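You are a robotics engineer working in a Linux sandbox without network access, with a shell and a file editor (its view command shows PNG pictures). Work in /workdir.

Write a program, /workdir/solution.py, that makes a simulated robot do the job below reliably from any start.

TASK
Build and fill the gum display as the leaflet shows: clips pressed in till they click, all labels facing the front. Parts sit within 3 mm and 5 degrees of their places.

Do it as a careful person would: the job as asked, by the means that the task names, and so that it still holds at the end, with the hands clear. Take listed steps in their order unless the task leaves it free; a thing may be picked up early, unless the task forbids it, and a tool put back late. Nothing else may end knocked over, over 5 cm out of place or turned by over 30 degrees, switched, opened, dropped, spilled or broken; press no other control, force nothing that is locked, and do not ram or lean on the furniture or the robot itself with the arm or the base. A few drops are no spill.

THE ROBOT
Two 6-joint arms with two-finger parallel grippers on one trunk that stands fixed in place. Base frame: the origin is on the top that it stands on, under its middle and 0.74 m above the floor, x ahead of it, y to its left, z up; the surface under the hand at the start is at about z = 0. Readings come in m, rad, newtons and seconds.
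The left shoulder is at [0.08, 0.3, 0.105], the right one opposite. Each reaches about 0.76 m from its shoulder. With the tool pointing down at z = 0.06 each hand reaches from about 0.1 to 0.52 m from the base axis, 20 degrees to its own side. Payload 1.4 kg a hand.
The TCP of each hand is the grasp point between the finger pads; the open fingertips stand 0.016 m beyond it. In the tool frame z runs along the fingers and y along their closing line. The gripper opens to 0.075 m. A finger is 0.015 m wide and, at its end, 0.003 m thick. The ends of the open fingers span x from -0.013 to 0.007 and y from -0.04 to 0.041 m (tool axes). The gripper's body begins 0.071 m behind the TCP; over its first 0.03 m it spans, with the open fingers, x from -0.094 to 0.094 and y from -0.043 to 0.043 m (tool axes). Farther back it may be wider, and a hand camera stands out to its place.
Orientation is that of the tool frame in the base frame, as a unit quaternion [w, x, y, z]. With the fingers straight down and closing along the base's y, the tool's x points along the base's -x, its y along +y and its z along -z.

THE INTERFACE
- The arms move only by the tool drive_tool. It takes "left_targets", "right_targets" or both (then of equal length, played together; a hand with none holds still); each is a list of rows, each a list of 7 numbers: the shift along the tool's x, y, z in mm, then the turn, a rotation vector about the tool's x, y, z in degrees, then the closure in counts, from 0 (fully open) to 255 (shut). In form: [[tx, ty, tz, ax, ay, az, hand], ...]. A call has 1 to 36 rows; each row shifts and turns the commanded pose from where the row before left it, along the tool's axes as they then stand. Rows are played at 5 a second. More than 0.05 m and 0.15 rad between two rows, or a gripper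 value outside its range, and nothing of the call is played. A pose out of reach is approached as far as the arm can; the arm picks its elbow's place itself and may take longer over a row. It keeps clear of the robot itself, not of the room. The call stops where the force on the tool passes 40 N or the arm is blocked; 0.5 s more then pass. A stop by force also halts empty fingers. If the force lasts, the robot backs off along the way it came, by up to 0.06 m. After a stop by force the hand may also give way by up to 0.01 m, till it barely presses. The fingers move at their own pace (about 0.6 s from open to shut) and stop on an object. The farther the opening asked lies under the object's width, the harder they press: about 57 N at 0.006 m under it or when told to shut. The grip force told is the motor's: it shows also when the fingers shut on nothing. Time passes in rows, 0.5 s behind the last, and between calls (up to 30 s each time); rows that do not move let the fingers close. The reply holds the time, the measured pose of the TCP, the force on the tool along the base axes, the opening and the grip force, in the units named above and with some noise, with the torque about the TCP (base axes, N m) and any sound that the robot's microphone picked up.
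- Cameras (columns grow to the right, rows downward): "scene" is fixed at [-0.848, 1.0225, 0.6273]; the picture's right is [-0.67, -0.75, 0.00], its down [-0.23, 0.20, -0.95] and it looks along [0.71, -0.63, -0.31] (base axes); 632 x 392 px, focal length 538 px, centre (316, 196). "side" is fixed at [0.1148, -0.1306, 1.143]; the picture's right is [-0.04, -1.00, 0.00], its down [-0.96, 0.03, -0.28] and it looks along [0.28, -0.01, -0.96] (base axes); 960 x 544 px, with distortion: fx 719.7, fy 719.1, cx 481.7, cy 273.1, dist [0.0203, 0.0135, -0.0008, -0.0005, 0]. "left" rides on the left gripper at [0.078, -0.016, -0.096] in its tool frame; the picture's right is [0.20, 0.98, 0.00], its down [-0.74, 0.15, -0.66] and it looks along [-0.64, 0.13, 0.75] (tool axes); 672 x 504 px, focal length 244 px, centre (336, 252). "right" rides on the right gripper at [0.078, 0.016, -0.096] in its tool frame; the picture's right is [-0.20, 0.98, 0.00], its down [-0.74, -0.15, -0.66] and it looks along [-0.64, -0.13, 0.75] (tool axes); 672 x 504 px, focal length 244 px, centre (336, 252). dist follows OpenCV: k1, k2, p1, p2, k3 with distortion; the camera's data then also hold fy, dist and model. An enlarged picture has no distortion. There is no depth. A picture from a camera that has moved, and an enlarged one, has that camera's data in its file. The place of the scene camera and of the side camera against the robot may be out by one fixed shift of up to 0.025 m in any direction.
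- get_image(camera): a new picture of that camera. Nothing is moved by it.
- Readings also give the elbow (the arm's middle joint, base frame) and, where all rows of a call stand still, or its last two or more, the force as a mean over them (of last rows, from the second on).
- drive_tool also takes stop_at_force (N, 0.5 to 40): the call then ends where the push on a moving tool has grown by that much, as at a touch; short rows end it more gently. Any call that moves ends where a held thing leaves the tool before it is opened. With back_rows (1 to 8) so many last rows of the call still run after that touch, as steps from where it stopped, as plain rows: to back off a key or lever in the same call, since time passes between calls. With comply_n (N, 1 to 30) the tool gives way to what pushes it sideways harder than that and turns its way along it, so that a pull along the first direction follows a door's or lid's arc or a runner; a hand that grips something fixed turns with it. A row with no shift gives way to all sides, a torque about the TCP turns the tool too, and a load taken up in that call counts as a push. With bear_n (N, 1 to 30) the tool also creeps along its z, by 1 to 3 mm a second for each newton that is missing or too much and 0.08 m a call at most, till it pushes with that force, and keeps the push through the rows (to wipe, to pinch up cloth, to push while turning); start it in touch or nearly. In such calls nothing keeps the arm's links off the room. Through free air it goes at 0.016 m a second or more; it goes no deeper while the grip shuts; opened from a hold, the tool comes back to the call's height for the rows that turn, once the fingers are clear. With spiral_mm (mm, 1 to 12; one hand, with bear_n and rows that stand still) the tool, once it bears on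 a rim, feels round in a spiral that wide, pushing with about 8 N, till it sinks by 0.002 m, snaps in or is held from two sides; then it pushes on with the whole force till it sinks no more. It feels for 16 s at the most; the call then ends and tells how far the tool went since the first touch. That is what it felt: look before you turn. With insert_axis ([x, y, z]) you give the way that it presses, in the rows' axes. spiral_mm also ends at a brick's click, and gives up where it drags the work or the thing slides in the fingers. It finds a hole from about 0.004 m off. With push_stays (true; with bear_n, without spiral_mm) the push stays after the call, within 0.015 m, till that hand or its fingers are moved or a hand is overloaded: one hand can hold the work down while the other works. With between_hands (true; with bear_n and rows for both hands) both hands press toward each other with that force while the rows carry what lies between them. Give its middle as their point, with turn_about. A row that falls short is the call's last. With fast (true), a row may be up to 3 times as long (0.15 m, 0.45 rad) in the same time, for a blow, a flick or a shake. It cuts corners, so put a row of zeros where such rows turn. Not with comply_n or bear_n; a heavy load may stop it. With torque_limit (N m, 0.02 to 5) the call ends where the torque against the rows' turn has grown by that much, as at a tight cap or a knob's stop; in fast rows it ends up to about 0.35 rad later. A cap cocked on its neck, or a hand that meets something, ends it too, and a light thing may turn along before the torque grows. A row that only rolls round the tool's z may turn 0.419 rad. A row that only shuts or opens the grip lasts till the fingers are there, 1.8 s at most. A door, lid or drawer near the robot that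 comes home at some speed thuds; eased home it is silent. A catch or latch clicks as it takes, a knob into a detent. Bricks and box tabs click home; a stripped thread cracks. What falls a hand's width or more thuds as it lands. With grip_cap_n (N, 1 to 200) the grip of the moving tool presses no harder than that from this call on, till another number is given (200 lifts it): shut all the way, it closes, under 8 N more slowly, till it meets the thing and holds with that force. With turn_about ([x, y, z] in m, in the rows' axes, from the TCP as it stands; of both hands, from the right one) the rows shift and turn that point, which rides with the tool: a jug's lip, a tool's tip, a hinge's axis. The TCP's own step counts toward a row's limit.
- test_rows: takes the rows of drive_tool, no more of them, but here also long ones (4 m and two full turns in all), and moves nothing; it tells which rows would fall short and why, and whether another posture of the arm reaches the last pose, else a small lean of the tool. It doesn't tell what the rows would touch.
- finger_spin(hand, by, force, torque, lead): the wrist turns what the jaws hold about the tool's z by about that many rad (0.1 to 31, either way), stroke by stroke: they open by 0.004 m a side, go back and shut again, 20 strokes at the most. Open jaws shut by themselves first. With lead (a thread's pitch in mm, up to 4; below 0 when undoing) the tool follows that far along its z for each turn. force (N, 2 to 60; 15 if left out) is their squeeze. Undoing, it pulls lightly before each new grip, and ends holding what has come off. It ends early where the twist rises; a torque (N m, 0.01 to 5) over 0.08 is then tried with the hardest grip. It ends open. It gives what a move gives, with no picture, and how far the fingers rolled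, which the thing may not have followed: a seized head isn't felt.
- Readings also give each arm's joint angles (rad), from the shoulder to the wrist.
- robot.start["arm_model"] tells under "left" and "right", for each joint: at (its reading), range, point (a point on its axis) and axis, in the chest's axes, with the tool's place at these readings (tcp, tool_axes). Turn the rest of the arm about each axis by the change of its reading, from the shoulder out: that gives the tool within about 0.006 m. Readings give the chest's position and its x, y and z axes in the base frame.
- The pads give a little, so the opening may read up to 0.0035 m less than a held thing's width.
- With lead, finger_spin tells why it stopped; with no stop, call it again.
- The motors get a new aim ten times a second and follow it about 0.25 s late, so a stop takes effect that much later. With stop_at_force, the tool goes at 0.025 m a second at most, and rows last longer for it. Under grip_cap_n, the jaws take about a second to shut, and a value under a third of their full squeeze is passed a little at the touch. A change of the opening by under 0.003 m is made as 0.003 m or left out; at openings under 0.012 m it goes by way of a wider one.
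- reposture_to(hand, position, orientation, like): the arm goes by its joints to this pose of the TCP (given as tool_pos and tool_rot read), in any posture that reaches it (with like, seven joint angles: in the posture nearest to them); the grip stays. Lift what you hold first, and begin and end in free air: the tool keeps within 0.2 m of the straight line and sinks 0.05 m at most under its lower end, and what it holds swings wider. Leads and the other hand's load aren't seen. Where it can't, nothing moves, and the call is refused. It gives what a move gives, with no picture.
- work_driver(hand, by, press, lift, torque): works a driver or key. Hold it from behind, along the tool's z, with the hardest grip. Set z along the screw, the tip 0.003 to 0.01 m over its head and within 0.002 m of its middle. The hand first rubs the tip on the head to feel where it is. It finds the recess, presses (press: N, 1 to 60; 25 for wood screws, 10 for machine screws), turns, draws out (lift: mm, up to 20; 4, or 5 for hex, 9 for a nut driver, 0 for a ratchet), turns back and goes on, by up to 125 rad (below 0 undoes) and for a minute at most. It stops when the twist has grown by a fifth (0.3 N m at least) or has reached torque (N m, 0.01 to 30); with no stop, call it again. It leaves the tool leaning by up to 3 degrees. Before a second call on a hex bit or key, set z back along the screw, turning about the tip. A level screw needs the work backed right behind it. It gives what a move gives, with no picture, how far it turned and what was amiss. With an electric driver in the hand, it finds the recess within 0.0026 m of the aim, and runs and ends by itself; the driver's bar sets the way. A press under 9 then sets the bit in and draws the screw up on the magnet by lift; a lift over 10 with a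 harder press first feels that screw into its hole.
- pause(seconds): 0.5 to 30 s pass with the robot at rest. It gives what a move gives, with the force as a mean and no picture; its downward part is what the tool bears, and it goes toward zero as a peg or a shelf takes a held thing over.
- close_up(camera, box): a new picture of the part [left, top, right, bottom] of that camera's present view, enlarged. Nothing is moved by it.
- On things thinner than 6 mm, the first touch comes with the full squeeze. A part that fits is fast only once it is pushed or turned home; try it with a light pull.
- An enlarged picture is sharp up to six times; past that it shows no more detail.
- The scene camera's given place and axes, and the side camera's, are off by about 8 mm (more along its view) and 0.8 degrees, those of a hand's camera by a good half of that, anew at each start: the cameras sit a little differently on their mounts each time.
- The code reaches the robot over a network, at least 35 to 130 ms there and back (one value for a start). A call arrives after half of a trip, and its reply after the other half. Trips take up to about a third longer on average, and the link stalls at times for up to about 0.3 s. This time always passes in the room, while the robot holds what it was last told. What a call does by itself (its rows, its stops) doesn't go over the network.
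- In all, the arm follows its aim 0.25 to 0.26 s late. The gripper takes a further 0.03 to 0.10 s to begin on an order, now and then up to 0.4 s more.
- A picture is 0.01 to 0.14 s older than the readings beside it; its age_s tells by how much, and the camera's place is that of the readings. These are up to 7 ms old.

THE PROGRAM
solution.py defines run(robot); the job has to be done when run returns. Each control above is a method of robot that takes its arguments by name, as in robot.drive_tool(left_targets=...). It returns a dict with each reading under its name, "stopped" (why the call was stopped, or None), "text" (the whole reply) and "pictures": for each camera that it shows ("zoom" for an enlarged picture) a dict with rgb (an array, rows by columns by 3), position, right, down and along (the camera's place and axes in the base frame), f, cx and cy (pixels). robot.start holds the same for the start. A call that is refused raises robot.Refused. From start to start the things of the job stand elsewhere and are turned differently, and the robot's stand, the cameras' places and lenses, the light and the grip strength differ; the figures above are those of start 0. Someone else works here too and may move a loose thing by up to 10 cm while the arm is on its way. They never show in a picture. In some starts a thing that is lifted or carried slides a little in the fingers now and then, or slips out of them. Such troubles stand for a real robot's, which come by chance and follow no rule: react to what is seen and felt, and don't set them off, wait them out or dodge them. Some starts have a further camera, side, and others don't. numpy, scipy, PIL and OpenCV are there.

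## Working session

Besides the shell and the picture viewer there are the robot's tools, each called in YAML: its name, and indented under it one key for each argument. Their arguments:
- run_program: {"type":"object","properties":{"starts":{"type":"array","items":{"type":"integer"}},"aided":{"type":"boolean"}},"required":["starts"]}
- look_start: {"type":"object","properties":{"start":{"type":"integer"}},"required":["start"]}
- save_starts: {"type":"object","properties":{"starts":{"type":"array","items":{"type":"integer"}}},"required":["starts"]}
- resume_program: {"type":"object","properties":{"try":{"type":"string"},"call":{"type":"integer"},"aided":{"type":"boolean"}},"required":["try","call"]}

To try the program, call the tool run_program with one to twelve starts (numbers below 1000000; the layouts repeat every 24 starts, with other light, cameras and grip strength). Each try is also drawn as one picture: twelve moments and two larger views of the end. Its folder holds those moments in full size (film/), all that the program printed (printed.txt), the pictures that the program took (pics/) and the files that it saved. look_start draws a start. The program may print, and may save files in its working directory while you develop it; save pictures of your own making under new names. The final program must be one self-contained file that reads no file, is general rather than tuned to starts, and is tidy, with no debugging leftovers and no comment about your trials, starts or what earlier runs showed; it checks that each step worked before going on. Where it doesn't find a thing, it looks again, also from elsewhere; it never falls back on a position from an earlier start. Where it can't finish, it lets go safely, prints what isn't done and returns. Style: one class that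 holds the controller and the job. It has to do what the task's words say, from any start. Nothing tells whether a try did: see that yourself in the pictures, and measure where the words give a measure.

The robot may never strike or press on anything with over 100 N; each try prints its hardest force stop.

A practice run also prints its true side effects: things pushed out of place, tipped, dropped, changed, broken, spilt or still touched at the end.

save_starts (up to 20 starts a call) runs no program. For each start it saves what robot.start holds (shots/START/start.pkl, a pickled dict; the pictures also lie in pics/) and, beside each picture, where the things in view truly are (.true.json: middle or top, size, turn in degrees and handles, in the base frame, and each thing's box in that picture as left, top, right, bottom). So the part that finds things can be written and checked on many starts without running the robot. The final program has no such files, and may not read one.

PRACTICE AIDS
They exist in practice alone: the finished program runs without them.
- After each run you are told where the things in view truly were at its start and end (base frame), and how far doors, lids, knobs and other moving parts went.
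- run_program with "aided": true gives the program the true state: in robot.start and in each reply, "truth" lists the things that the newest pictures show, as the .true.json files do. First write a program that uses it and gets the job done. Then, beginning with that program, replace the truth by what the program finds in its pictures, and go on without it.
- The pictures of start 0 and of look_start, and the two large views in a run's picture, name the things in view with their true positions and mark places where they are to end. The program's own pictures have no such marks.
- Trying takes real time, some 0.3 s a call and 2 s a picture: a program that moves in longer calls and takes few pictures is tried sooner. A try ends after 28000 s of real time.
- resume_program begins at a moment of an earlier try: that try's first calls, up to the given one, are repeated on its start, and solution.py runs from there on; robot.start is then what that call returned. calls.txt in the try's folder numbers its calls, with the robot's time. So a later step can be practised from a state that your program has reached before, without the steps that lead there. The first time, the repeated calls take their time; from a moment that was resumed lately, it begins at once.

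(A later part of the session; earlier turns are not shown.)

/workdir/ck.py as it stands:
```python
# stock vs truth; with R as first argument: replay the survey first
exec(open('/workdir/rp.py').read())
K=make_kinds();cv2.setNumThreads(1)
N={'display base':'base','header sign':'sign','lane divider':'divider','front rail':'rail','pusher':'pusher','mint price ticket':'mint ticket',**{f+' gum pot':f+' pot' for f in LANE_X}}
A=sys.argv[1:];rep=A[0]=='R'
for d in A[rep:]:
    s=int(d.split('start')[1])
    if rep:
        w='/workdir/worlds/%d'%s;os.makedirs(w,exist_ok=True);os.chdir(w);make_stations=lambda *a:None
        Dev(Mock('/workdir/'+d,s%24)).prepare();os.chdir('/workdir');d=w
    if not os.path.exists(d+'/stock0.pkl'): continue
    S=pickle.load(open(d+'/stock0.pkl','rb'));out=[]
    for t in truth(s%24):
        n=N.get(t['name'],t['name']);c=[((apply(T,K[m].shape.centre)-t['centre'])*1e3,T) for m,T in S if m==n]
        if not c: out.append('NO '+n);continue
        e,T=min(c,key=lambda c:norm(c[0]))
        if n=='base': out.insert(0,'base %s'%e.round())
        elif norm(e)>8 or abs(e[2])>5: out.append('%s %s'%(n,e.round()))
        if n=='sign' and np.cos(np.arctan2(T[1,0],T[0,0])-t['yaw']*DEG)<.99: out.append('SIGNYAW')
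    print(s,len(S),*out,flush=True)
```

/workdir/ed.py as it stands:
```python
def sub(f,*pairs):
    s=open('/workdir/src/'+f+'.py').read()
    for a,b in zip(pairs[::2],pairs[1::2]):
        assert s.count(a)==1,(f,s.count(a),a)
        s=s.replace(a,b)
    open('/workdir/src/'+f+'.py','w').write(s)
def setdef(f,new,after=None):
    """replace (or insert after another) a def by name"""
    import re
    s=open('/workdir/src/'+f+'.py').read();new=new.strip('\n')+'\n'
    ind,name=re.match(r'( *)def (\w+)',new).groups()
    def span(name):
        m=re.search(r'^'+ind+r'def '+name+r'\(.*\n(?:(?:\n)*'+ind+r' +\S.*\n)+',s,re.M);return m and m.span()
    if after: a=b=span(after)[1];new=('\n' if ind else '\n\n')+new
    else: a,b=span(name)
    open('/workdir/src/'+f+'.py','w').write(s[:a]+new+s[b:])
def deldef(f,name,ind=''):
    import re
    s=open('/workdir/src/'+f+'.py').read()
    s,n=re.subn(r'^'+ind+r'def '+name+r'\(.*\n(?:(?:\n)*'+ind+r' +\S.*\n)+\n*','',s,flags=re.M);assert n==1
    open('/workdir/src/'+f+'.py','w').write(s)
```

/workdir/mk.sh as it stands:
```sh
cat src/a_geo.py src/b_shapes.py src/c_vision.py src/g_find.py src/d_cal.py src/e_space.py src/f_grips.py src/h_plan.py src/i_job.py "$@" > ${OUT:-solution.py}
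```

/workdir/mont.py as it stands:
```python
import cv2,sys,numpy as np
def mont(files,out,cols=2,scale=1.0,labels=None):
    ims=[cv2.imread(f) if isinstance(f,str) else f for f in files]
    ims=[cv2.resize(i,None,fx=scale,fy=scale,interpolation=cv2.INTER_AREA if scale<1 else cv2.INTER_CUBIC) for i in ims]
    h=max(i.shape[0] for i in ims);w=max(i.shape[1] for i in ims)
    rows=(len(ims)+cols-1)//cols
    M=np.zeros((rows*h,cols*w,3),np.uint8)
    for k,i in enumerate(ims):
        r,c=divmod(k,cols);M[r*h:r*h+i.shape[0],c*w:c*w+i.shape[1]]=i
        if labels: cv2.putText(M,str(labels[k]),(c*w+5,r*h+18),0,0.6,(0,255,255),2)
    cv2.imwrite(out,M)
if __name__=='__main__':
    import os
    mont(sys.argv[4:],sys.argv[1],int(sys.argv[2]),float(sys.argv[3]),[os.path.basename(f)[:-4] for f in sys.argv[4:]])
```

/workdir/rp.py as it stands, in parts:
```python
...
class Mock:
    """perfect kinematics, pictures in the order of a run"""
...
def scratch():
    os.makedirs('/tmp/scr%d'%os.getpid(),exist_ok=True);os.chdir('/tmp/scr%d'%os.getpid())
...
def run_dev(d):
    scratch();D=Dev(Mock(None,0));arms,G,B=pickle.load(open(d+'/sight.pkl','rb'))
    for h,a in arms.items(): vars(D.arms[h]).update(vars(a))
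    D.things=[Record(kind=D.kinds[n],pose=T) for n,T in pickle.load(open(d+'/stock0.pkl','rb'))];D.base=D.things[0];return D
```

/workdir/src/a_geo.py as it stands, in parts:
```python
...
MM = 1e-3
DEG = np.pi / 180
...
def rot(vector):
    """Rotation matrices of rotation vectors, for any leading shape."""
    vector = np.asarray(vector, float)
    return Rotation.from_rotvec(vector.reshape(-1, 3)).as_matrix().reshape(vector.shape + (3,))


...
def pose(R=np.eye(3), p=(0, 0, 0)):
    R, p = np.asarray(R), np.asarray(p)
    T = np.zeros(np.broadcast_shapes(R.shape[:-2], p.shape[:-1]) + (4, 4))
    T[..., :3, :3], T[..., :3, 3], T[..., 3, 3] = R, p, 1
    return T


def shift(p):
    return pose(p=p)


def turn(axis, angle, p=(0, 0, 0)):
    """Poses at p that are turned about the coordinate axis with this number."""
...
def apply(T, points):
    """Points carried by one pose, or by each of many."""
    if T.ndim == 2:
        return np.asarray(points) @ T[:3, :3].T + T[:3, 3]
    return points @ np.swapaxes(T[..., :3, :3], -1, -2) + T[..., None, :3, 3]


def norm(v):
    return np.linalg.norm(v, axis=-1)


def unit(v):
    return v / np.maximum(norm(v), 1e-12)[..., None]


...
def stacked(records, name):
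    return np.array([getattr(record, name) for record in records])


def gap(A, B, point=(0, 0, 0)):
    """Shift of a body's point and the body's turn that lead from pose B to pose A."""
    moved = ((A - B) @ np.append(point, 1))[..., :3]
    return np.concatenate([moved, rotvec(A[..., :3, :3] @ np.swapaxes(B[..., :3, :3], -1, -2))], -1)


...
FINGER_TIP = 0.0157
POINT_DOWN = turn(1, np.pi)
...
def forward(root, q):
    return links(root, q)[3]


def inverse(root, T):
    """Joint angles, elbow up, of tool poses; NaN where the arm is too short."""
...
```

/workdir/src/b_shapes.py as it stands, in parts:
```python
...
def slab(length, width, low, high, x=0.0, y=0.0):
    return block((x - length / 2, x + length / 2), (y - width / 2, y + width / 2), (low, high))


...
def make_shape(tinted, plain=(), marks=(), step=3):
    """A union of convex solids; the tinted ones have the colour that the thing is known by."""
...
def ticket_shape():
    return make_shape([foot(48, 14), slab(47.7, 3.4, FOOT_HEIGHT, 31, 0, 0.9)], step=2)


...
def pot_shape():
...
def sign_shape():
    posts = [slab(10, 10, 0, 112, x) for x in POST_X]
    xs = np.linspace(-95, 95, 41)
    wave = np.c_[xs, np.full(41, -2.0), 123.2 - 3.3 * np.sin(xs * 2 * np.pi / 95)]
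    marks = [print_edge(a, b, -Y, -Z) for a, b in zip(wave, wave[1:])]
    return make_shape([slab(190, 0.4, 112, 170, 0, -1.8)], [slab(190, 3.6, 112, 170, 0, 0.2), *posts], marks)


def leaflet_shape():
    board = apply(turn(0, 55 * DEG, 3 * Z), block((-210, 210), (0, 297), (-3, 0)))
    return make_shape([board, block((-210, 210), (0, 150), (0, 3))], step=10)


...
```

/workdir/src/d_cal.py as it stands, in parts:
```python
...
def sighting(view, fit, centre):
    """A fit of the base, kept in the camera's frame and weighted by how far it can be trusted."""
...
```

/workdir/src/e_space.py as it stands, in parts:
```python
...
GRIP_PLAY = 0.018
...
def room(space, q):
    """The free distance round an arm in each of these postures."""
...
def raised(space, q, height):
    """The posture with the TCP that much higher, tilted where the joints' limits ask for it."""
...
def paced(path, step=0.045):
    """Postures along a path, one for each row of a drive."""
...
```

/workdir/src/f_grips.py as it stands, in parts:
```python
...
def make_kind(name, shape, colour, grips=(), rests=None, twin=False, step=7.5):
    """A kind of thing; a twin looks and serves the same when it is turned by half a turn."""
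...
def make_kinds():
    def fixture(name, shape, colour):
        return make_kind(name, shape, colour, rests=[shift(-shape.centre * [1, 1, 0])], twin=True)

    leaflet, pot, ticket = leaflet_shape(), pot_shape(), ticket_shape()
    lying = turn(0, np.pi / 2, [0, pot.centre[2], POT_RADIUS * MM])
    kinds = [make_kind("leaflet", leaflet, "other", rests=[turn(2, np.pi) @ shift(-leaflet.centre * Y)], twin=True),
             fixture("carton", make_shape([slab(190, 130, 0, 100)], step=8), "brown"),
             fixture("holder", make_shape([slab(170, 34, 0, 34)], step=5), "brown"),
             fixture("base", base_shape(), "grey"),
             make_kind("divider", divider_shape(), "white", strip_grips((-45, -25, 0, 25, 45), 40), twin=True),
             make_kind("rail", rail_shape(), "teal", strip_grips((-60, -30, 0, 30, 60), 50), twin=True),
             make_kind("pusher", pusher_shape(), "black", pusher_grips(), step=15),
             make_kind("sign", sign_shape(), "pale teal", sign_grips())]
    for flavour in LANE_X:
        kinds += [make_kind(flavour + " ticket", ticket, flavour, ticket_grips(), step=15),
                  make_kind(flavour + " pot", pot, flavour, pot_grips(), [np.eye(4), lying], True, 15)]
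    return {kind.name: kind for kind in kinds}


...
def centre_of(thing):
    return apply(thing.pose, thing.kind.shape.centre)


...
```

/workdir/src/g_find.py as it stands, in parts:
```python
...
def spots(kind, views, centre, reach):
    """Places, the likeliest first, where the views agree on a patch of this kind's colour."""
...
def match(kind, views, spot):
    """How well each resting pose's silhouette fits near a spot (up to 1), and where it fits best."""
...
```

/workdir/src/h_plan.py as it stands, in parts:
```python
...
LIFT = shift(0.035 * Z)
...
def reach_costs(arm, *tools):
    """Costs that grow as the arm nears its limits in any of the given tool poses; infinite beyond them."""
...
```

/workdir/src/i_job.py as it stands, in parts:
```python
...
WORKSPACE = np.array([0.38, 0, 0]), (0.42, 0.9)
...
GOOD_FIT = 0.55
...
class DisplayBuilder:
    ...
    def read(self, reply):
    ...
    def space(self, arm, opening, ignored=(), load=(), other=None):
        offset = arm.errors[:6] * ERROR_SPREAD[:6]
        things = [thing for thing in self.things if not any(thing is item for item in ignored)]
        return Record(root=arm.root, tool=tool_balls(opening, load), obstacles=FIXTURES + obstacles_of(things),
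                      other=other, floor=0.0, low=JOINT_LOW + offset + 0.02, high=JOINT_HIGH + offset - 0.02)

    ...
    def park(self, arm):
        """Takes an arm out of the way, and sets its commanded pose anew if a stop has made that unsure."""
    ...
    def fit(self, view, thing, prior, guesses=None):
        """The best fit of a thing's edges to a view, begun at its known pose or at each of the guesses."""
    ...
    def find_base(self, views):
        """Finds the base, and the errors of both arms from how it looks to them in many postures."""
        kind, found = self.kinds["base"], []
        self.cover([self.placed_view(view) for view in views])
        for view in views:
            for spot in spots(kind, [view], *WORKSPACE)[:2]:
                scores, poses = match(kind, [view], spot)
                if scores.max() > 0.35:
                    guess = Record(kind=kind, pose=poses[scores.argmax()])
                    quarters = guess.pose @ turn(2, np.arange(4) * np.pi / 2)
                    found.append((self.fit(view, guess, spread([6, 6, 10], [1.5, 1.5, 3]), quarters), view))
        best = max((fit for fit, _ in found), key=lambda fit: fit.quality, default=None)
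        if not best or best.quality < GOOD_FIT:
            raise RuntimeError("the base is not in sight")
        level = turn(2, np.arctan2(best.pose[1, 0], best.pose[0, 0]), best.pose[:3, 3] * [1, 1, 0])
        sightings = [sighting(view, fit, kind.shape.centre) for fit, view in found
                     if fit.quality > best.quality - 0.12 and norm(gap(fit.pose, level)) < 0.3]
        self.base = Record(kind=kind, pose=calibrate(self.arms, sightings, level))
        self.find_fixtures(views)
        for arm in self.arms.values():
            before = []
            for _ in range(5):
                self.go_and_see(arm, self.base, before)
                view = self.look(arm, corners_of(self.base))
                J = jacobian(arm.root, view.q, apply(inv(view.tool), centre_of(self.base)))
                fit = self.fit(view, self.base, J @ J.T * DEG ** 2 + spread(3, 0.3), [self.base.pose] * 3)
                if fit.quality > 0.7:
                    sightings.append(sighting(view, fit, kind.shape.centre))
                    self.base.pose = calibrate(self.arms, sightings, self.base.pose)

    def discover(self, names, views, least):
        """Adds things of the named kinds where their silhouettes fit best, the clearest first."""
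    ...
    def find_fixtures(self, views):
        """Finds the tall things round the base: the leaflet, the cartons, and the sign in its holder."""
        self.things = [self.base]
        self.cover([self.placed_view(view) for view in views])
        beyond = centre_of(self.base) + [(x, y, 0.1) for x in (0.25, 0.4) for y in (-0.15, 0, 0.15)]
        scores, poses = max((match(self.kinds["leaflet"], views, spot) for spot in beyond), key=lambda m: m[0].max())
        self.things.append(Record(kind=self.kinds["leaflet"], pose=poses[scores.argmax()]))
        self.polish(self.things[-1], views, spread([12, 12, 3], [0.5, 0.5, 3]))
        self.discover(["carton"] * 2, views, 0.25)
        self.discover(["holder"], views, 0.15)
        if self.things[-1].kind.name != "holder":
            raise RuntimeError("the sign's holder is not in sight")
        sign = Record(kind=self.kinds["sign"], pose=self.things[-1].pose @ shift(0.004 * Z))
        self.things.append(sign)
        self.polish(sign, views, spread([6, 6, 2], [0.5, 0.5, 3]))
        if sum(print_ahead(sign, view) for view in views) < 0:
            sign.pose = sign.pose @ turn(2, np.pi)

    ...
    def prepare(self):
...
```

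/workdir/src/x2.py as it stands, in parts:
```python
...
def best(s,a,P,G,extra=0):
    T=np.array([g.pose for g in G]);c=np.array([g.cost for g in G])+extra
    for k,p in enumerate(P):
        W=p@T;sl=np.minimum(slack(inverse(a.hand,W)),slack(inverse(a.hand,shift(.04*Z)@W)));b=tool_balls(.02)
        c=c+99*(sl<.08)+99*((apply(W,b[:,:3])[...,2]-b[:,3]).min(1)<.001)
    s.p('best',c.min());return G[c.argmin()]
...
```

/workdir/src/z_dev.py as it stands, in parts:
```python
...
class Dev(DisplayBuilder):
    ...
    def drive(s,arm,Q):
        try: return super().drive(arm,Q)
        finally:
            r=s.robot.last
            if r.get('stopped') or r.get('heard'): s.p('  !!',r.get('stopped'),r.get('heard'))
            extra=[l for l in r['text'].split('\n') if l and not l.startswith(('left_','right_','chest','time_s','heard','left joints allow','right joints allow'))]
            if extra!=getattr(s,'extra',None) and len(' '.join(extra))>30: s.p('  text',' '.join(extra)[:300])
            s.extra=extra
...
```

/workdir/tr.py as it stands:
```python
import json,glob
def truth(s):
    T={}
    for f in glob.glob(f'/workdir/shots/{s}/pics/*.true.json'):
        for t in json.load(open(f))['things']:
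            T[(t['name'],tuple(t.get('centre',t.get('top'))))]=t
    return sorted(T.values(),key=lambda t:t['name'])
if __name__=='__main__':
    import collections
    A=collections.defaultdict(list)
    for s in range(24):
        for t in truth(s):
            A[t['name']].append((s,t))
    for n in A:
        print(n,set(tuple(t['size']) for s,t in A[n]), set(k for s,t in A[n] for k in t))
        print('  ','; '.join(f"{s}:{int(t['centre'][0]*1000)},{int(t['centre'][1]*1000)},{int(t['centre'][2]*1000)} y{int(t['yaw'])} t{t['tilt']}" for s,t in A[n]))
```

View /workdir/v/a.png

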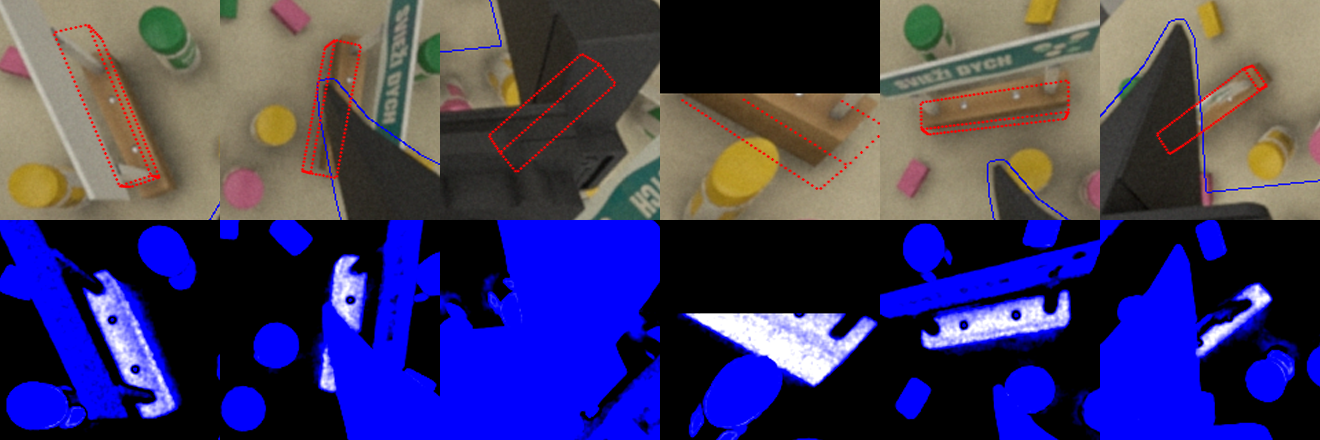

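```bash
cd /workdir && python - <<'E'
from ed import *
sub('i_job','''        sightings = [sighting(view, fit, kind.shape.centre) for fit, view in found
                     if fit.quality > best.quality - 0.12 and norm(gap(fit.pose, level)) < 0.3]
''','''        found = [(fit, view) for fit, view in found if fit.quality > GOOD_FIT and norm(gap(fit.pose, level)) < 0.3]
        sightings = [sighting(view, fit, kind.shape.centre) for fit, view in found
                     if all(fit.quality > other.quality - 0.12 for other, its in found if its.hand == view.hand)]
''','if fit.quality > 0.7:','if fit.quality > GOOD_FIT + 0.12:',
'''        self.discover(["holder"], views, 0.15)
        if self.things[-1].kind.name != "holder":
            raise RuntimeError("the sign's holder is not in sight")
''','''        self.discover(["full holder"], views, 0.1)
        if self.things[-1].kind.name != "full holder":
            raise RuntimeError("the sign's holder is not in sight")
        self.things[-1].kind = self.kinds["holder"]
''')
sub('f_grips','''             fixture("holder", make_shape([slab(170, 34, 0, 34)], step=5), "brown"),
''','''             fixture("holder", make_shape([holder], step=5), "brown"),
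             fixture("full holder", make_shape([holder], [solid / MM for solid in sign.solids[1:]], step=5), "brown"),
''','leaflet, pot, ticket = leaflet_shape(), pot_shape(), ticket_shape()','leaflet, pot, ticket, sign, holder = leaflet_shape(), pot_shape(), ticket_shape(), sign_shape(), slab(170, 34, 0, 34)','make_kind("sign", sign_shape(),','make_kind("sign", sign,')
E
cat > t2.py <<'E'
exec(open('/workdir/rp.py').read())
for s in map(int,sys.argv[1:]):
    scratch();D=Dev(Mock('/workdir/runs/%s_start%d'%('021' if s<12 else '018',s),s));d0=D.discover
    def disc(names,V,least):
        if names!=['full holder']: return d0(names,V,least)
        k=D.kinds[names[0]];R=[match(k,V,sp) for sp in spots(k,V,*WORKSPACE)[:8]];t=[t for t in truth(s) if 'sign' in t['name']][0]
        print(s,*['%.2f/%d'%(sc.max(),1e3*norm(P[sc.argmax()][:2,3]-t['centre'][:2])) for sc,P in R],flush=True);raise RuntimeError
    D.discover=disc
    try: D.prepare()
    except RuntimeError: pass
E
(python t2.py 1 2 3 4 5 6 7 8 9 10 11 & python t2.py 12 13 14 15 16 17 18 19 20 21 22 23; wait); python ck.py R runs/021_start11
```

```text
1 0.21/4
12 0.12/7 0.09/384
2 0.30/3 -0.03/1173
13 0.12/2 0.02/953 0.03/954 -0.26/1118 0.15/1459
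14 0.16/5 0.15/1581
3 0.13/7 0.26/1506
15 0.17/5 0.20/912 0.11/986
4 0.21/8 0.17/3 -0.06/1208 0.00/937
16 0.20/0 0.18/1553
5 0.12/9 0.14/1544 0.04/994 0.11/1059
6 0.21/8 0.06/948
17 0.14/1 0.04/938
18 0.11/3 0.03/311
7 0.21/5 0.15/1546 0.07/1029 0.05/936
8 0.16/1
19 0.14/3 0.06/959 0.04/935 0.03/332
9 0.24/10 0.16/1489 0.23/1535 0.05/313
20 0.15/5
21 0.23/4
10 0.20/8 0.03/988
22 0.16/2 0.09/343 0.16/1010
11 0.28/2 0.10/976
23 0.15/2 0.09/306 0.04/996
EXC IndexError pop from empty list 
  find_base:1501 view = self.look(arm, corners_of(self.base)) 
  look:1368 picture = self.robot.close_up(camera=arm.hand, box=np.r_[corner, corner + size].tolist())["pictures"]["zoom"] 
  call:1859 try: r=getattr(s.robot,name)(**k) 
  close_up:36 
```

```bash
cd /workdir && (python sim.py 0 1 2 3 4 5 6 7 8 9 10 11 > /tmp/s1 & python sim.py 12 13 14 15 16 17 18 19 20 21 22 23 > /tmp/s2; wait); cat /tmp/s1 /tmp/s2
```

```text
0 547s cpu 24 di:R di:R di:LR di:LR pu:LR pu:LR pu:LR ra:L ti:RL ti:LR ti:RL_R po:R po:R po:R po:R po:R po:R si:RL
1 592s cpu 23 di:LR di:LR di:LR di:LR pu:LR pu:LR pu:LR ra:L ti:RL ti:RL ti:RL po:L po:R po:R po:R po:R po:R si:RL
2 591s cpu 25 di:LR di:LRL di:LRL di:!no-way-to-b@advance!(676,438,7y67t99) pu:LR_L pu:LR_L pu:!no-way-to-b@advance!(651,646,12y-30t90) ra:LR ti:LR ti:RL ti:RL po:L po:L po:L po:L po:L po:R si:RL
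3 582s cpu 23 di:LR di:LR di:LR di:LR pu:LR pu:LR pu:LR ra:L ti:RL ti:LR ti:LR po:R po:R po:R po:R po:R po:R si:RL
4 728s cpu 31 di:LR di:LR di:LR_L di:LRL pu:LR_L pu:LR_L pu:L_RL ra:LRL ti:RL ti:RL ti:RL po:L po:L po:L po:R po:L po:R si:RL
5 654s cpu 27 di:LR di:LR di:LR di:LR pu:LR pu:LR pu:LR ra:L_R ti:RL_R ti:RL_R ti:R_LR po:R po:R po:R po:R po:R po:R si:RL
6 597s cpu 23 di:LR di:LR di:LR di:RL_R pu:LR pu:LR pu:R_LR ra:R ti:RL ti:R_LR ti:!no-way-to-b@advance!(600,-466,7y-30t103) po:R po:R po:R po:R po:R_R po:!no-way-to-b@advance!(537,-715,0y90t0) si:RL
7 647s cpu 28 di:LR di:LR di:LR di:LR pu:LR pu:LR pu:R_LR ra:LR ti:RL ti:RL ti:R_LR po:R po:R po:R po:R po:R_R po:R si:RL
8 619s cpu 24 di:LR di:LR di:LR di:LR pu:LR pu:LR pu:LR ra:LR ti:RL ti:RL ti:RL_R po:R po:R po:R po:R po:R po:R si:RL
9 710s cpu 29 di:LR di:LR di:LR di:LR pu:LR pu:RL pu:L_LR ra:LR ti:RL_R ti:R_LR ti:RL_R po:R po:R po:R po:R_R po:R po:R_R si:RL
10 658s cpu 28 di:L di:LR di:LR di:LR pu:LR pu:LR pu:RL ra:L_R ti:R_LR ti:RL_R ti:RL_R po:R po:R po:R po:R po:R po:R_R si:RL
EXC FileNotFoundError [Errno 2] No such file or directory: '/workdir/worlds/11/stock0.pkl' 
  <module>:20 D.prepare();D.things=[Record(kind=D.kinds[n],pose=T) for n,T in pickle.load(open(w+'/stock0.pkl','rb'))];D.base=D.things[0];out=[]
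12 683s cpu 26 di:LR di:LR di:LR di:LR pu:LR pu:RL pu:RL ra:LR ti:RLR ti:RL_R ti:R_LR po:R po:R po:R po:R po:R po:R si:RLR
13 567s cpu 24 di:RL di:LR di:LR di:LR pu:LR pu:LR pu:L_LR ra:LR ti:RL ti:!no-way-to-b@advance!(239,-434,7y150t103) ti:RL po:R po:R po:R po:R po:R po:R si:RL
14 619s cpu 23 di:LR di:LR di:LR di:LR pu:LR pu:LR pu:LR ra:LR ti:RL ti:RL ti:RL po:R po:R po:R po:R po:L po:R si:RL
15 633s cpu 23 di:LR di:LR di:LR di:LR pu:LR pu:LR pu:LR ra:LR ti:RL ti:RL ti:RL_R po:R po:R po:R po:R po:R po:R si:RL
16 596s cpu 23 di:RL di:LR di:LR di:LR pu:LR pu:LR pu:LR ra:LR ti:RL ti:RL ti:RL po:R po:R po:R po:R po:R po:R si:R
17 661s cpu 28 di:R di:LR di:LR di:LR pu:LR pu:R_LR pu:!no-way-to-b@advance!(581,254,12y29t90) ra:LR ti:RL_R ti:RL_R ti:R_LR po:R po:R po:R po:R po:R po:R si:RLR
18 587s cpu 23 di:LR di:LR di:LR di:LR pu:LR pu:LR pu:LR ra:LR ti:RL ti:LR ti:LR po:R po:R po:R po:R po:R po:R si:RL
19 575s cpu 25 di:LR di:LR di:LR di:LR pu:LR pu:LR pu:LR ra:LR ti:RL ti:LR ti:LR po:R po:R po:R po:R po:R po:R si:RL
20 639s cpu 27 di:LR di:LR di:LR di:LR pu:LR pu:LR pu:LR ra:LR ti:RL ti:RL ti:R_LR po:R po:R po:R po:R po:R po:R_R si:RL
21 592s cpu 25 di:R di:LR di:LR di:!no-way-to-b@advance!(578,150,7y-67t99) pu:LR pu:LR pu:LR ra:LR ti:R_LR ti:RL ti:R_LR po:R po:R po:R po:R po:R po:R si:RL
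22 640s cpu 26 di:LR di:LR di:LR di:LR pu:LR pu:LR pu:LR ra:LR ti:RL ti:RL ti:R_LR po:R po:R po:R po:R po:R po:R_R si:RL
23 592s cpu 27 di:LR di:LR di:LR di:LR pu:LR pu:RL_R pu:R_LR ra:LR ti:RL ti:RL ti:!no-way-to-b@advance!(383,-586,7y0t103) po:R po:R po:R po:R po:!no-way-to-b@advance!(611,-736,0y-45t0) po:R si:RL
```

```bash
cd /workdir && cat > t3.py <<'E'
exec(open('/workdir/rp.py').read())
C=[(2,'divider',676,438),(2,'pusher',651,646),(6,'ticket',600,-466),(6,'pot',537,-715),(13,'ticket',239,-434),(17,'pusher',581,254),(21,'divider',578,150),(21,'pot',578,-712),(23,'ticket',383,-586),(23,'pot',611,-736)]
def world(st):
    w='/workdir/worlds/%d'%st;return run_dev(w)
def draw(D,c,r=.25,S=300):
    im=np.full((S,S,3),255,np.uint8);f=lambda P:((c[:2]-P[:,:2])[:,::-1]/r*S/2+S/2).astype(np.int32)
    for t in D.things:
        for so in t.kind.shape.solids: P=apply(t.pose,so);cv2.polylines(im,[cv2.convexHull(f(P))],True,(0,0,255) if P[:,2].max()>.05 else (200,0,0))
    for a in D.arms.values(): cv2.polylines(im,[f(np.array([a.root[:3,3],c]))],False,(0,180,0))
    cv2.rectangle(im,(0,0),(S,S),0);return im
if __name__=='__main__':
  ims=[]
  for st,n,x,y in C:
    D=world(st);th=min([t for t in D.things if n in t.kind.name],key=lambda t:norm(t.pose[:2,3]*1e3-[x,y]));arm=D.arms['left' if y>0 else 'right']
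    if n=='pot': D.things=[t for t in D.things if t is th or not t.kind.grips or t.kind.name=='sign']
    ims.append(draw(D,centre_of(th)));G=th.kind.grips;H=stacked(G,'pose');B=stacked(G,'back');T=th.pose@H
    out=[st,n,'d%d'%(1e3*norm((centre_of(th)-arm.root[:3,3])[:2])),'reach',np.isfinite(reach_costs(arm,T)).sum(),np.isfinite(reach_costs(arm,T,T@B)).sum(),np.isfinite(reach_costs(arm,T,T@B,LIFT@T)).sum()]
    for name in ('yaw','roll'):
      for a in (0,10,20,30,40,50,60):
        ok=0
        for sg in (1,-1):
            tip=(T@shift(FINGER_TIP*Z))[:,:3,3]
            ax=np.tile(Z,(len(T),1)) if name=='yaw' else unit(np.cross(T[:,:3,1],Z))
            T2=pose(rot(ax*sg*a*DEG),tip)@shift(-tip)@T
            for k in np.flatnonzero(np.isfinite(reach_costs(arm,T2,T2@B))):
                sp=D.space(arm,G[k].width+GRIP_PLAY,[th]);q=np.linspace(*inverse(arm.root,np.array([T2[k],T2[k]@B[k]])),3)
                ok+=room(sp,q).min()>.001
        if ok: out+=[name,a,'n%d'%ok];break
    print(*out)
  cv2.imwrite('/workdir/v/a.png',np.vstack([np.hstack(ims[:5]),np.hstack(ims[5:])]))
E
python t3.py
```

```text
2 divider d644 reach 0 0 0 yaw 20 n1 roll 20 n1
2 pusher d656 reach 36 36 36
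6 ticket d569 reach 5 4 4 yaw 10 n4 roll 10 n2
6 pot d639 reach 35 27 23 roll 20 n1
13 ticket d220 reach 26 24 22 yaw 20 n1
17 pusher d556 reach 11 9 9 yaw 10 n2 roll 10 n2
21 divider d528 reach 17 15 15 yaw 10 n2 roll 10 n3
21 pot d660 reach 30 22 20 yaw 0 n2 roll 0 n2
23 ticket d441 reach 9 9 9 roll 20 n5
23 pot d701 reach 21 21 21 roll 30 n1
```

View /workdir/v/a.png

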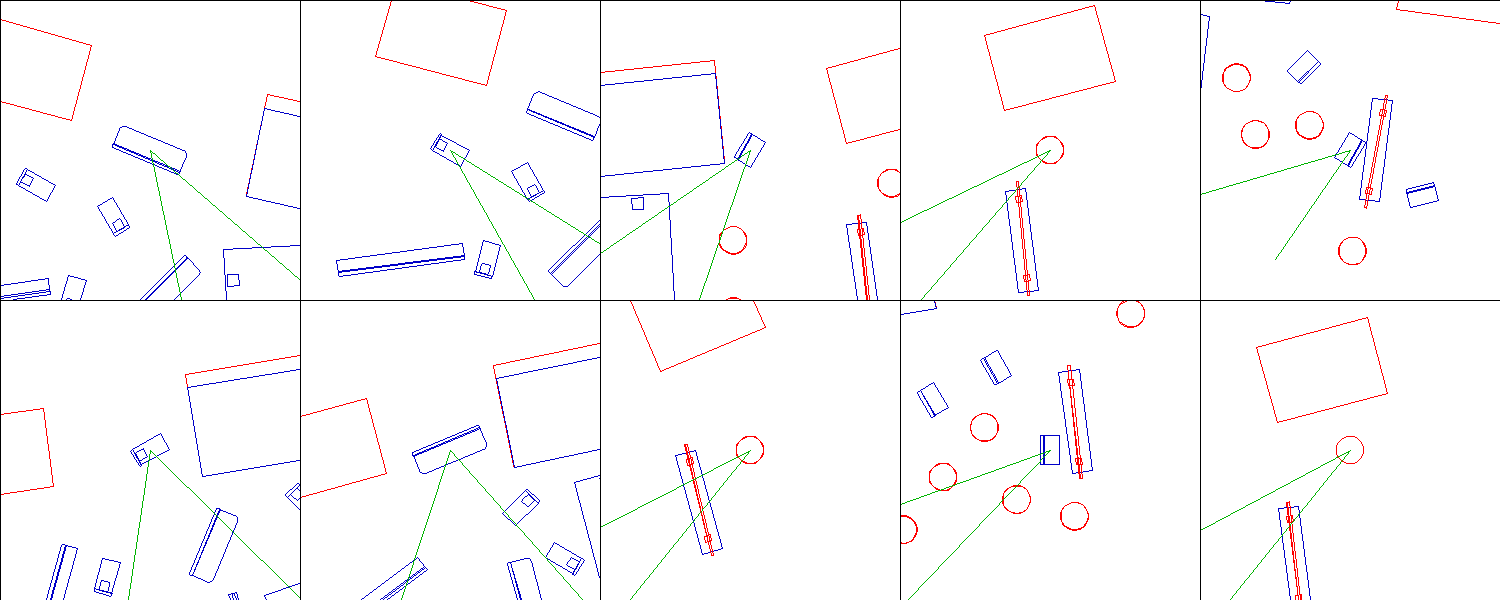

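```bash
cd /workdir && cat > src/x1.py <<'E'
def run(robot):
    s=Dev(robot);rng=np.random.default_rng(1);L=[]
    for arm in s.arms.values():
        s.drive(arm,paced([arm.q, raised(s.space(arm, 0), arm.q, 0.07), np.r_[arm.q[0], -0.1, 1.5, 1.4, 0, arm.q[5]]]))
    for arm in s.arms.values(): s.park(arm)
    arm=s.arms['right'];F=lambda q:forward(arm.root,q)
    big=np.array([.5,.8,-.8,.8,.6,.6])*DEG;small=np.array([.35,.65,-.45,.6,.7,.5])*DEG;dead=np.array([.17,.33,.15,.2,.28,.15])*DEG
    for name,Dt in (('big',np.outer([1,-.8,.6,-.4,0],big)),('small',np.outer([1,-.9,.75,-.6,.45,-.3,0],small)),('none',np.zeros((1,6)))):
        E=[];D=[[],[],[]]
        for k in range(9):
            T=shift([.44,-.2,.13]+rng.normal(0,.004,3))@turn(1,-.4)@turn(0,.2)@POINT_DOWN;q=inverse(arm.root,T)
            s.drive(arm,paced([arm.aim,inverse(arm.root,shift(.01*Z)@T)]));trim=np.zeros(6);e=[]
            for i in range(4):
                s.drive(arm,np.r_[[q+trim],q+trim+Dt]);e.append((F(arm.q)-T)[:3,3]*1e3)
                if i<3: trim+=.6*(q-arm.q)
            E.append(e);T0=F(arm.q);dq=inverse(arm.root,shift(-.004*Z)@T)-q
            s.drive(arm,[np.array([arm.aim+dq*1.3]),np.array([arm.q+dq+dead*np.tanh(dq/(.1*DEG))]),arm.aim+np.outer([.5,1,1,1],dq)+np.outer([.7,-.6,.4,0],small)][k%3]);D[k%3].append((F(arm.q)-T0)[:3,3]*1e3)
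        E=np.array(E);print(name,'xy',np.sqrt((E[...,:2]**2).sum(2).mean(0)),'z',np.sqrt((E[...,2]**2).mean(0)));L.append(D)
    L=np.array(L)
    for k in range(3): d=L[:,k].reshape(-1,3);print('descent',k,d.mean(0),d.std(0))
E
sh mk.sh src/z_dev.py src/x1.py
```

```text
(no output)
```

run_program:
  starts: [0,1,2]

```text
start 0: the program ran to its end; ended at 241 s after 168 calls; force stops 0; side effects: none; picture: runs/022_start0/film.png
truly, at the start (base frame, m): display base middle [0.434, -0.169, 0.019], turned -76.0 degrees; mint gum pot middle [0.428, -0.362, 0.038], turned -100.0 degrees; mint gum pot middle [0.33, -0.359, 0.038], turned 28.0 degrees; strawberry gum pot middle [0.18, -0.268, 0.038], turned -176.0 degrees; strawberry gum pot middle [0.64, -0.39, 0.038], turned 76.0 degrees; lemon gum pot middle [0.516, -0.637, 0.038], turned -28.0 degrees; lemon gum pot middle [0.493, -0.428, 0.038], turned -91.0 degrees; header sign middle [0.428, -0.541, 0.089], turned -173.0 degrees; lane divider middle [0.381, -0.003, 0.02], turned -83.0 degrees; lane divider middle [0.293, 0.087, 0.02], turned -83.0 degrees; lane divider middle [0.254, 0.359, 0.005], turned 113.0 degrees; lane divider middle [0.471, 0.106, 0.005], turned -139.0 degrees; front rail middle [0.409, 0.254, 0.013], turned 18.0 degrees; pusher middle [0.153, -0.065, 0.012], turned -103.0 degrees; mint price ticket middle [0.419, -0.467, 0.004], turned -167.0 degrees; pusher middle [0.232, 0.023, 0.012], turned 86.0 degrees
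truly, at the end (base frame, m): display base middle [0.434, -0.169, 0.019], turned -76.0 degrees; mint gum pot middle [0.428, -0.362, 0.038], turned -100.0 degrees; mint gum pot middle [0.33, -0.359, 0.038], turned 28.0 degrees; strawberry gum pot middle [0.18, -0.268, 0.038], turned -176.0 degrees; strawberry gum pot middle [0.64, -0.39, 0.038], turned 76.0 degrees; lemon gum pot middle [0.516, -0.637, 0.038], turned -28.0 degrees; lemon gum pot middle [0.493, -0.428, 0.038], turned -91.0 degrees; header sign middle [0.428, -0.541, 0.089], turned -173.0 degrees; lane divider middle [0.381, -0.003, 0.02], turned -83.0 degrees; lane divider middle [0.293, 0.087, 0.02], turned -83.0 degrees; lane divider middle [0.254, 0.359, 0.005], turned 113.0 degrees; lane divider middle [0.471, 0.106, 0.005], turned -139.0 degrees; front rail middle [0.409, 0.254, 0.013], turned 18.0 degrees; pusher middle [0.153, -0.065, 0.012], turned -103.0 degrees; mint price ticket middle [0.419, -0.467, 0.004], turned -167.0 degrees; pusher middle [0.232, 0.023, 0.012], turned 86.0 degrees
big xy [0.94 0.85 0.71 0.7 ] z [0.82 0.4  0.41 0.58]
small xy [2.4  1.17 0.85 0.41] z [0.91 0.51 0.43 0.38]
none xy [2.53 1.76 1.04 0.45] z [3.05 1.31 1.02 1.01]
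descent 0 [ 0.33 -0.18 -3.71] [0.33 0.85 0.79]
descent 1 [-1.64  0.13 -4.69] [0.82 0.47 0.61]
descent 2 [ 0.32 -0.1  -3.68] [0.49 0.42 0.7 ]

start 1: the program ran to its end; ended at 248 s after 168 calls; force stops 0; side effects: none; picture: runs/022_start1/film.png
truly, at the start (base frame, m): display base middle [0.353, -0.088, 0.019], turned -73.0 degrees; mint gum pot middle [0.478, -0.622, 0.038], turned 120.0 degrees; mint gum pot middle [0.188, -0.253, 0.038], turned -163.0 degrees; strawberry gum pot middle [0.129, -0.398, 0.038], turned -147.0 degrees; strawberry gum pot middle [0.415, -0.316, 0.038], turned 36.0 degrees; lemon gum pot middle [0.331, -0.331, 0.038], turned 177.0 degrees; lemon gum pot middle [0.301, -0.582, 0.038], turned -146.0 degrees; header sign middle [0.443, -0.518, 0.089], turned -166.0 degrees; lane divider middle [0.156, -0.172, 0.005], turned 122.0 degrees; lane divider middle [0.253, 0.096, 0.005], turned 105.0 degrees; lane divider middle [0.119, -0.016, 0.005], turned -151.0 degrees; lane divider middle [0.342, 0.382, 0.005], turned 164.0 degrees; front rail middle [0.232, 0.214, 0.005], turned -143.0 degrees; pusher middle [0.448, 0.286, 0.012], turned 95.0 degrees; mint price ticket middle [0.208, -0.347, 0.004], turned -116.0 degrees; pusher middle [0.446, 0.113, 0.012], turned -162.0 degrees
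truly, at the end (base frame, m): display base middle [0.353, -0.088, 0.019], turned -73.0 degrees; mint gum pot middle [0.478, -0.622, 0.038], turned 120.0 degrees; mint gum pot middle [0.188, -0.253, 0.038], turned -163.0 degrees; strawberry gum pot middle [0.129, -0.398, 0.038], turned -147.0 degrees; strawberry gum pot middle [0.415, -0.316, 0.038], turned 36.0 degrees; lemon gum pot middle [0.331, -0.331, 0.038], turned 177.0 degrees; lemon gum pot middle [0.301, -0.582, 0.038], turned -146.0 degrees; header sign middle [0.443, -0.518, 0.089], turned -166.0 degrees; lane divider middle [0.156, -0.172, 0.005], turned 122.0 degrees; lane divider middle [0.253, 0.096, 0.005], turned 105.0 degrees; lane divider middle [0.119, -0.016, 0.005], turned -151.0 degrees; lane divider middle [0.342, 0.382, 0.005], turned 164.0 degrees; front rail middle [0.232, 0.214, 0.005], turned -143.0 degrees; pusher middle [0.448, 0.286, 0.012], turned 95.0 degrees; mint price ticket middle [0.208, -0.347, 0.004], turned -116.0 degrees; pusher middle [0.446, 0.113, 0.012], turned -162.0 degrees
big xy [0.84 0.9  0.62 0.76] z [0.51 0.64 0.4  0.53]
small xy [2.25 1.3  0.68 0.75] z [0.95 0.32 0.43 0.29]
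none xy [2.33 1.5  1.22 0.91] z [3.33 1.26 1.12 0.89]
descent 0 [ 0.42 -0.12 -3.96] [0.51 0.36 0.93]
descent 1 [-1.63  0.14 -4.66] [0.71 0.44 0.5 ]
descent 2 [ 0.38  0.11 -3.08] [0.7  0.64 0.69]

start 2: the program ran to its end; ended at 239 s after 168 calls; force stops 0; side effects: none; picture: runs/022_start2/film.png
truly, at the start (base frame, m): display base middle [0.415, 0.197, 0.019], turned 2.0 degrees; mint gum pot middle [0.401, -0.014, 0.038], turned -54.0 degrees; mint gum pot middle [0.163, 0.283, 0.038], turned 153.0 degrees; strawberry gum pot middle [0.207, 0.062, 0.038], turned 5.0 degrees; strawberry gum pot middle [0.277, -0.027, 0.038], turned -127.0 degrees; lemon gum pot middle [0.484, -0.019, 0.038], turned -96.0 degrees; lemon gum pot middle [0.269, -0.278, 0.038], turned -33.0 degrees; header sign middle [0.296, -0.181, 0.089], turned 165.0 degrees; lane divider middle [0.465, 0.397, 0.005], turned -133.0 degrees; lane divider middle [0.33, 0.464, 0.005], turned 55.0 degrees; lane divider middle [0.694, 0.428, 0.005], turned -25.0 degrees; lane divider middle [0.314, 0.582, 0.005], turned -109.0 degrees; front rail middle [0.455, 0.702, 0.005], turned -82.0 degrees; pusher middle [0.638, 0.62, 0.012], turned -26.0 degrees; mint price ticket middle [0.136, 0.003, 0.004], turned -80.0 degrees; pusher middle [0.455, 0.557, 0.012], turned 80.0 degrees
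truly, at the end (base frame, m): display base middle [0.415, 0.197, 0.019], turned 2.0 degrees; mint gum pot middle [0.401, -0.014, 0.038], turned -54.0 degrees; mint gum pot middle [0.163, 0.283, 0.038], turned 153.0 degrees; strawberry gum pot middle [0.207, 0.062, 0.038], turned 5.0 degrees; strawberry gum pot middle [0.277, -0.027, 0.038], turned -127.0 degrees; lemon gum pot middle [0.484, -0.019, 0.038], turned -96.0 degrees; lemon gum pot middle [0.269, -0.278, 0.038], turned -33.0 degrees; header sign middle [0.296, -0.181, 0.089], turned 165.0 degrees; lane divider middle [0.465, 0.397, 0.005], turned -133.0 degrees; lane divider middle [0.33, 0.464, 0.005], turned 55.0 degrees; lane divider middle [0.694, 0.428, 0.005], turned -25.0 degrees; lane divider middle [0.314, 0.582, 0.005], turned -109.0 degrees; front rail middle [0.455, 0.702, 0.005], turned -82.0 degrees; pusher middle [0.638, 0.62, 0.012], turned -26.0 degrees; mint price ticket middle [0.136, 0.003, 0.004], turned -80.0 degrees; pusher middle [0.455, 0.557, 0.012], turned 80.0 degrees
big xy [0.99 0.95 0.77 0.64] z [0.62 0.52 0.48 0.34]
small xy [2.26 1.22 0.72 0.5 ] z [1.36 0.64 0.37 0.44]
none xy [2.32 1.63 1.11 0.86] z [2.86 1.1  0.8  0.65]
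descent 0 [ 0.6   0.16 -3.13] [1.   0.45 1.32]
descent 1 [-1.04  0.42 -3.32] [0.84 0.21 0.76]
descent 2 [ 0.22 -0.03 -3.84] [0.6  0.54 0.66]
```

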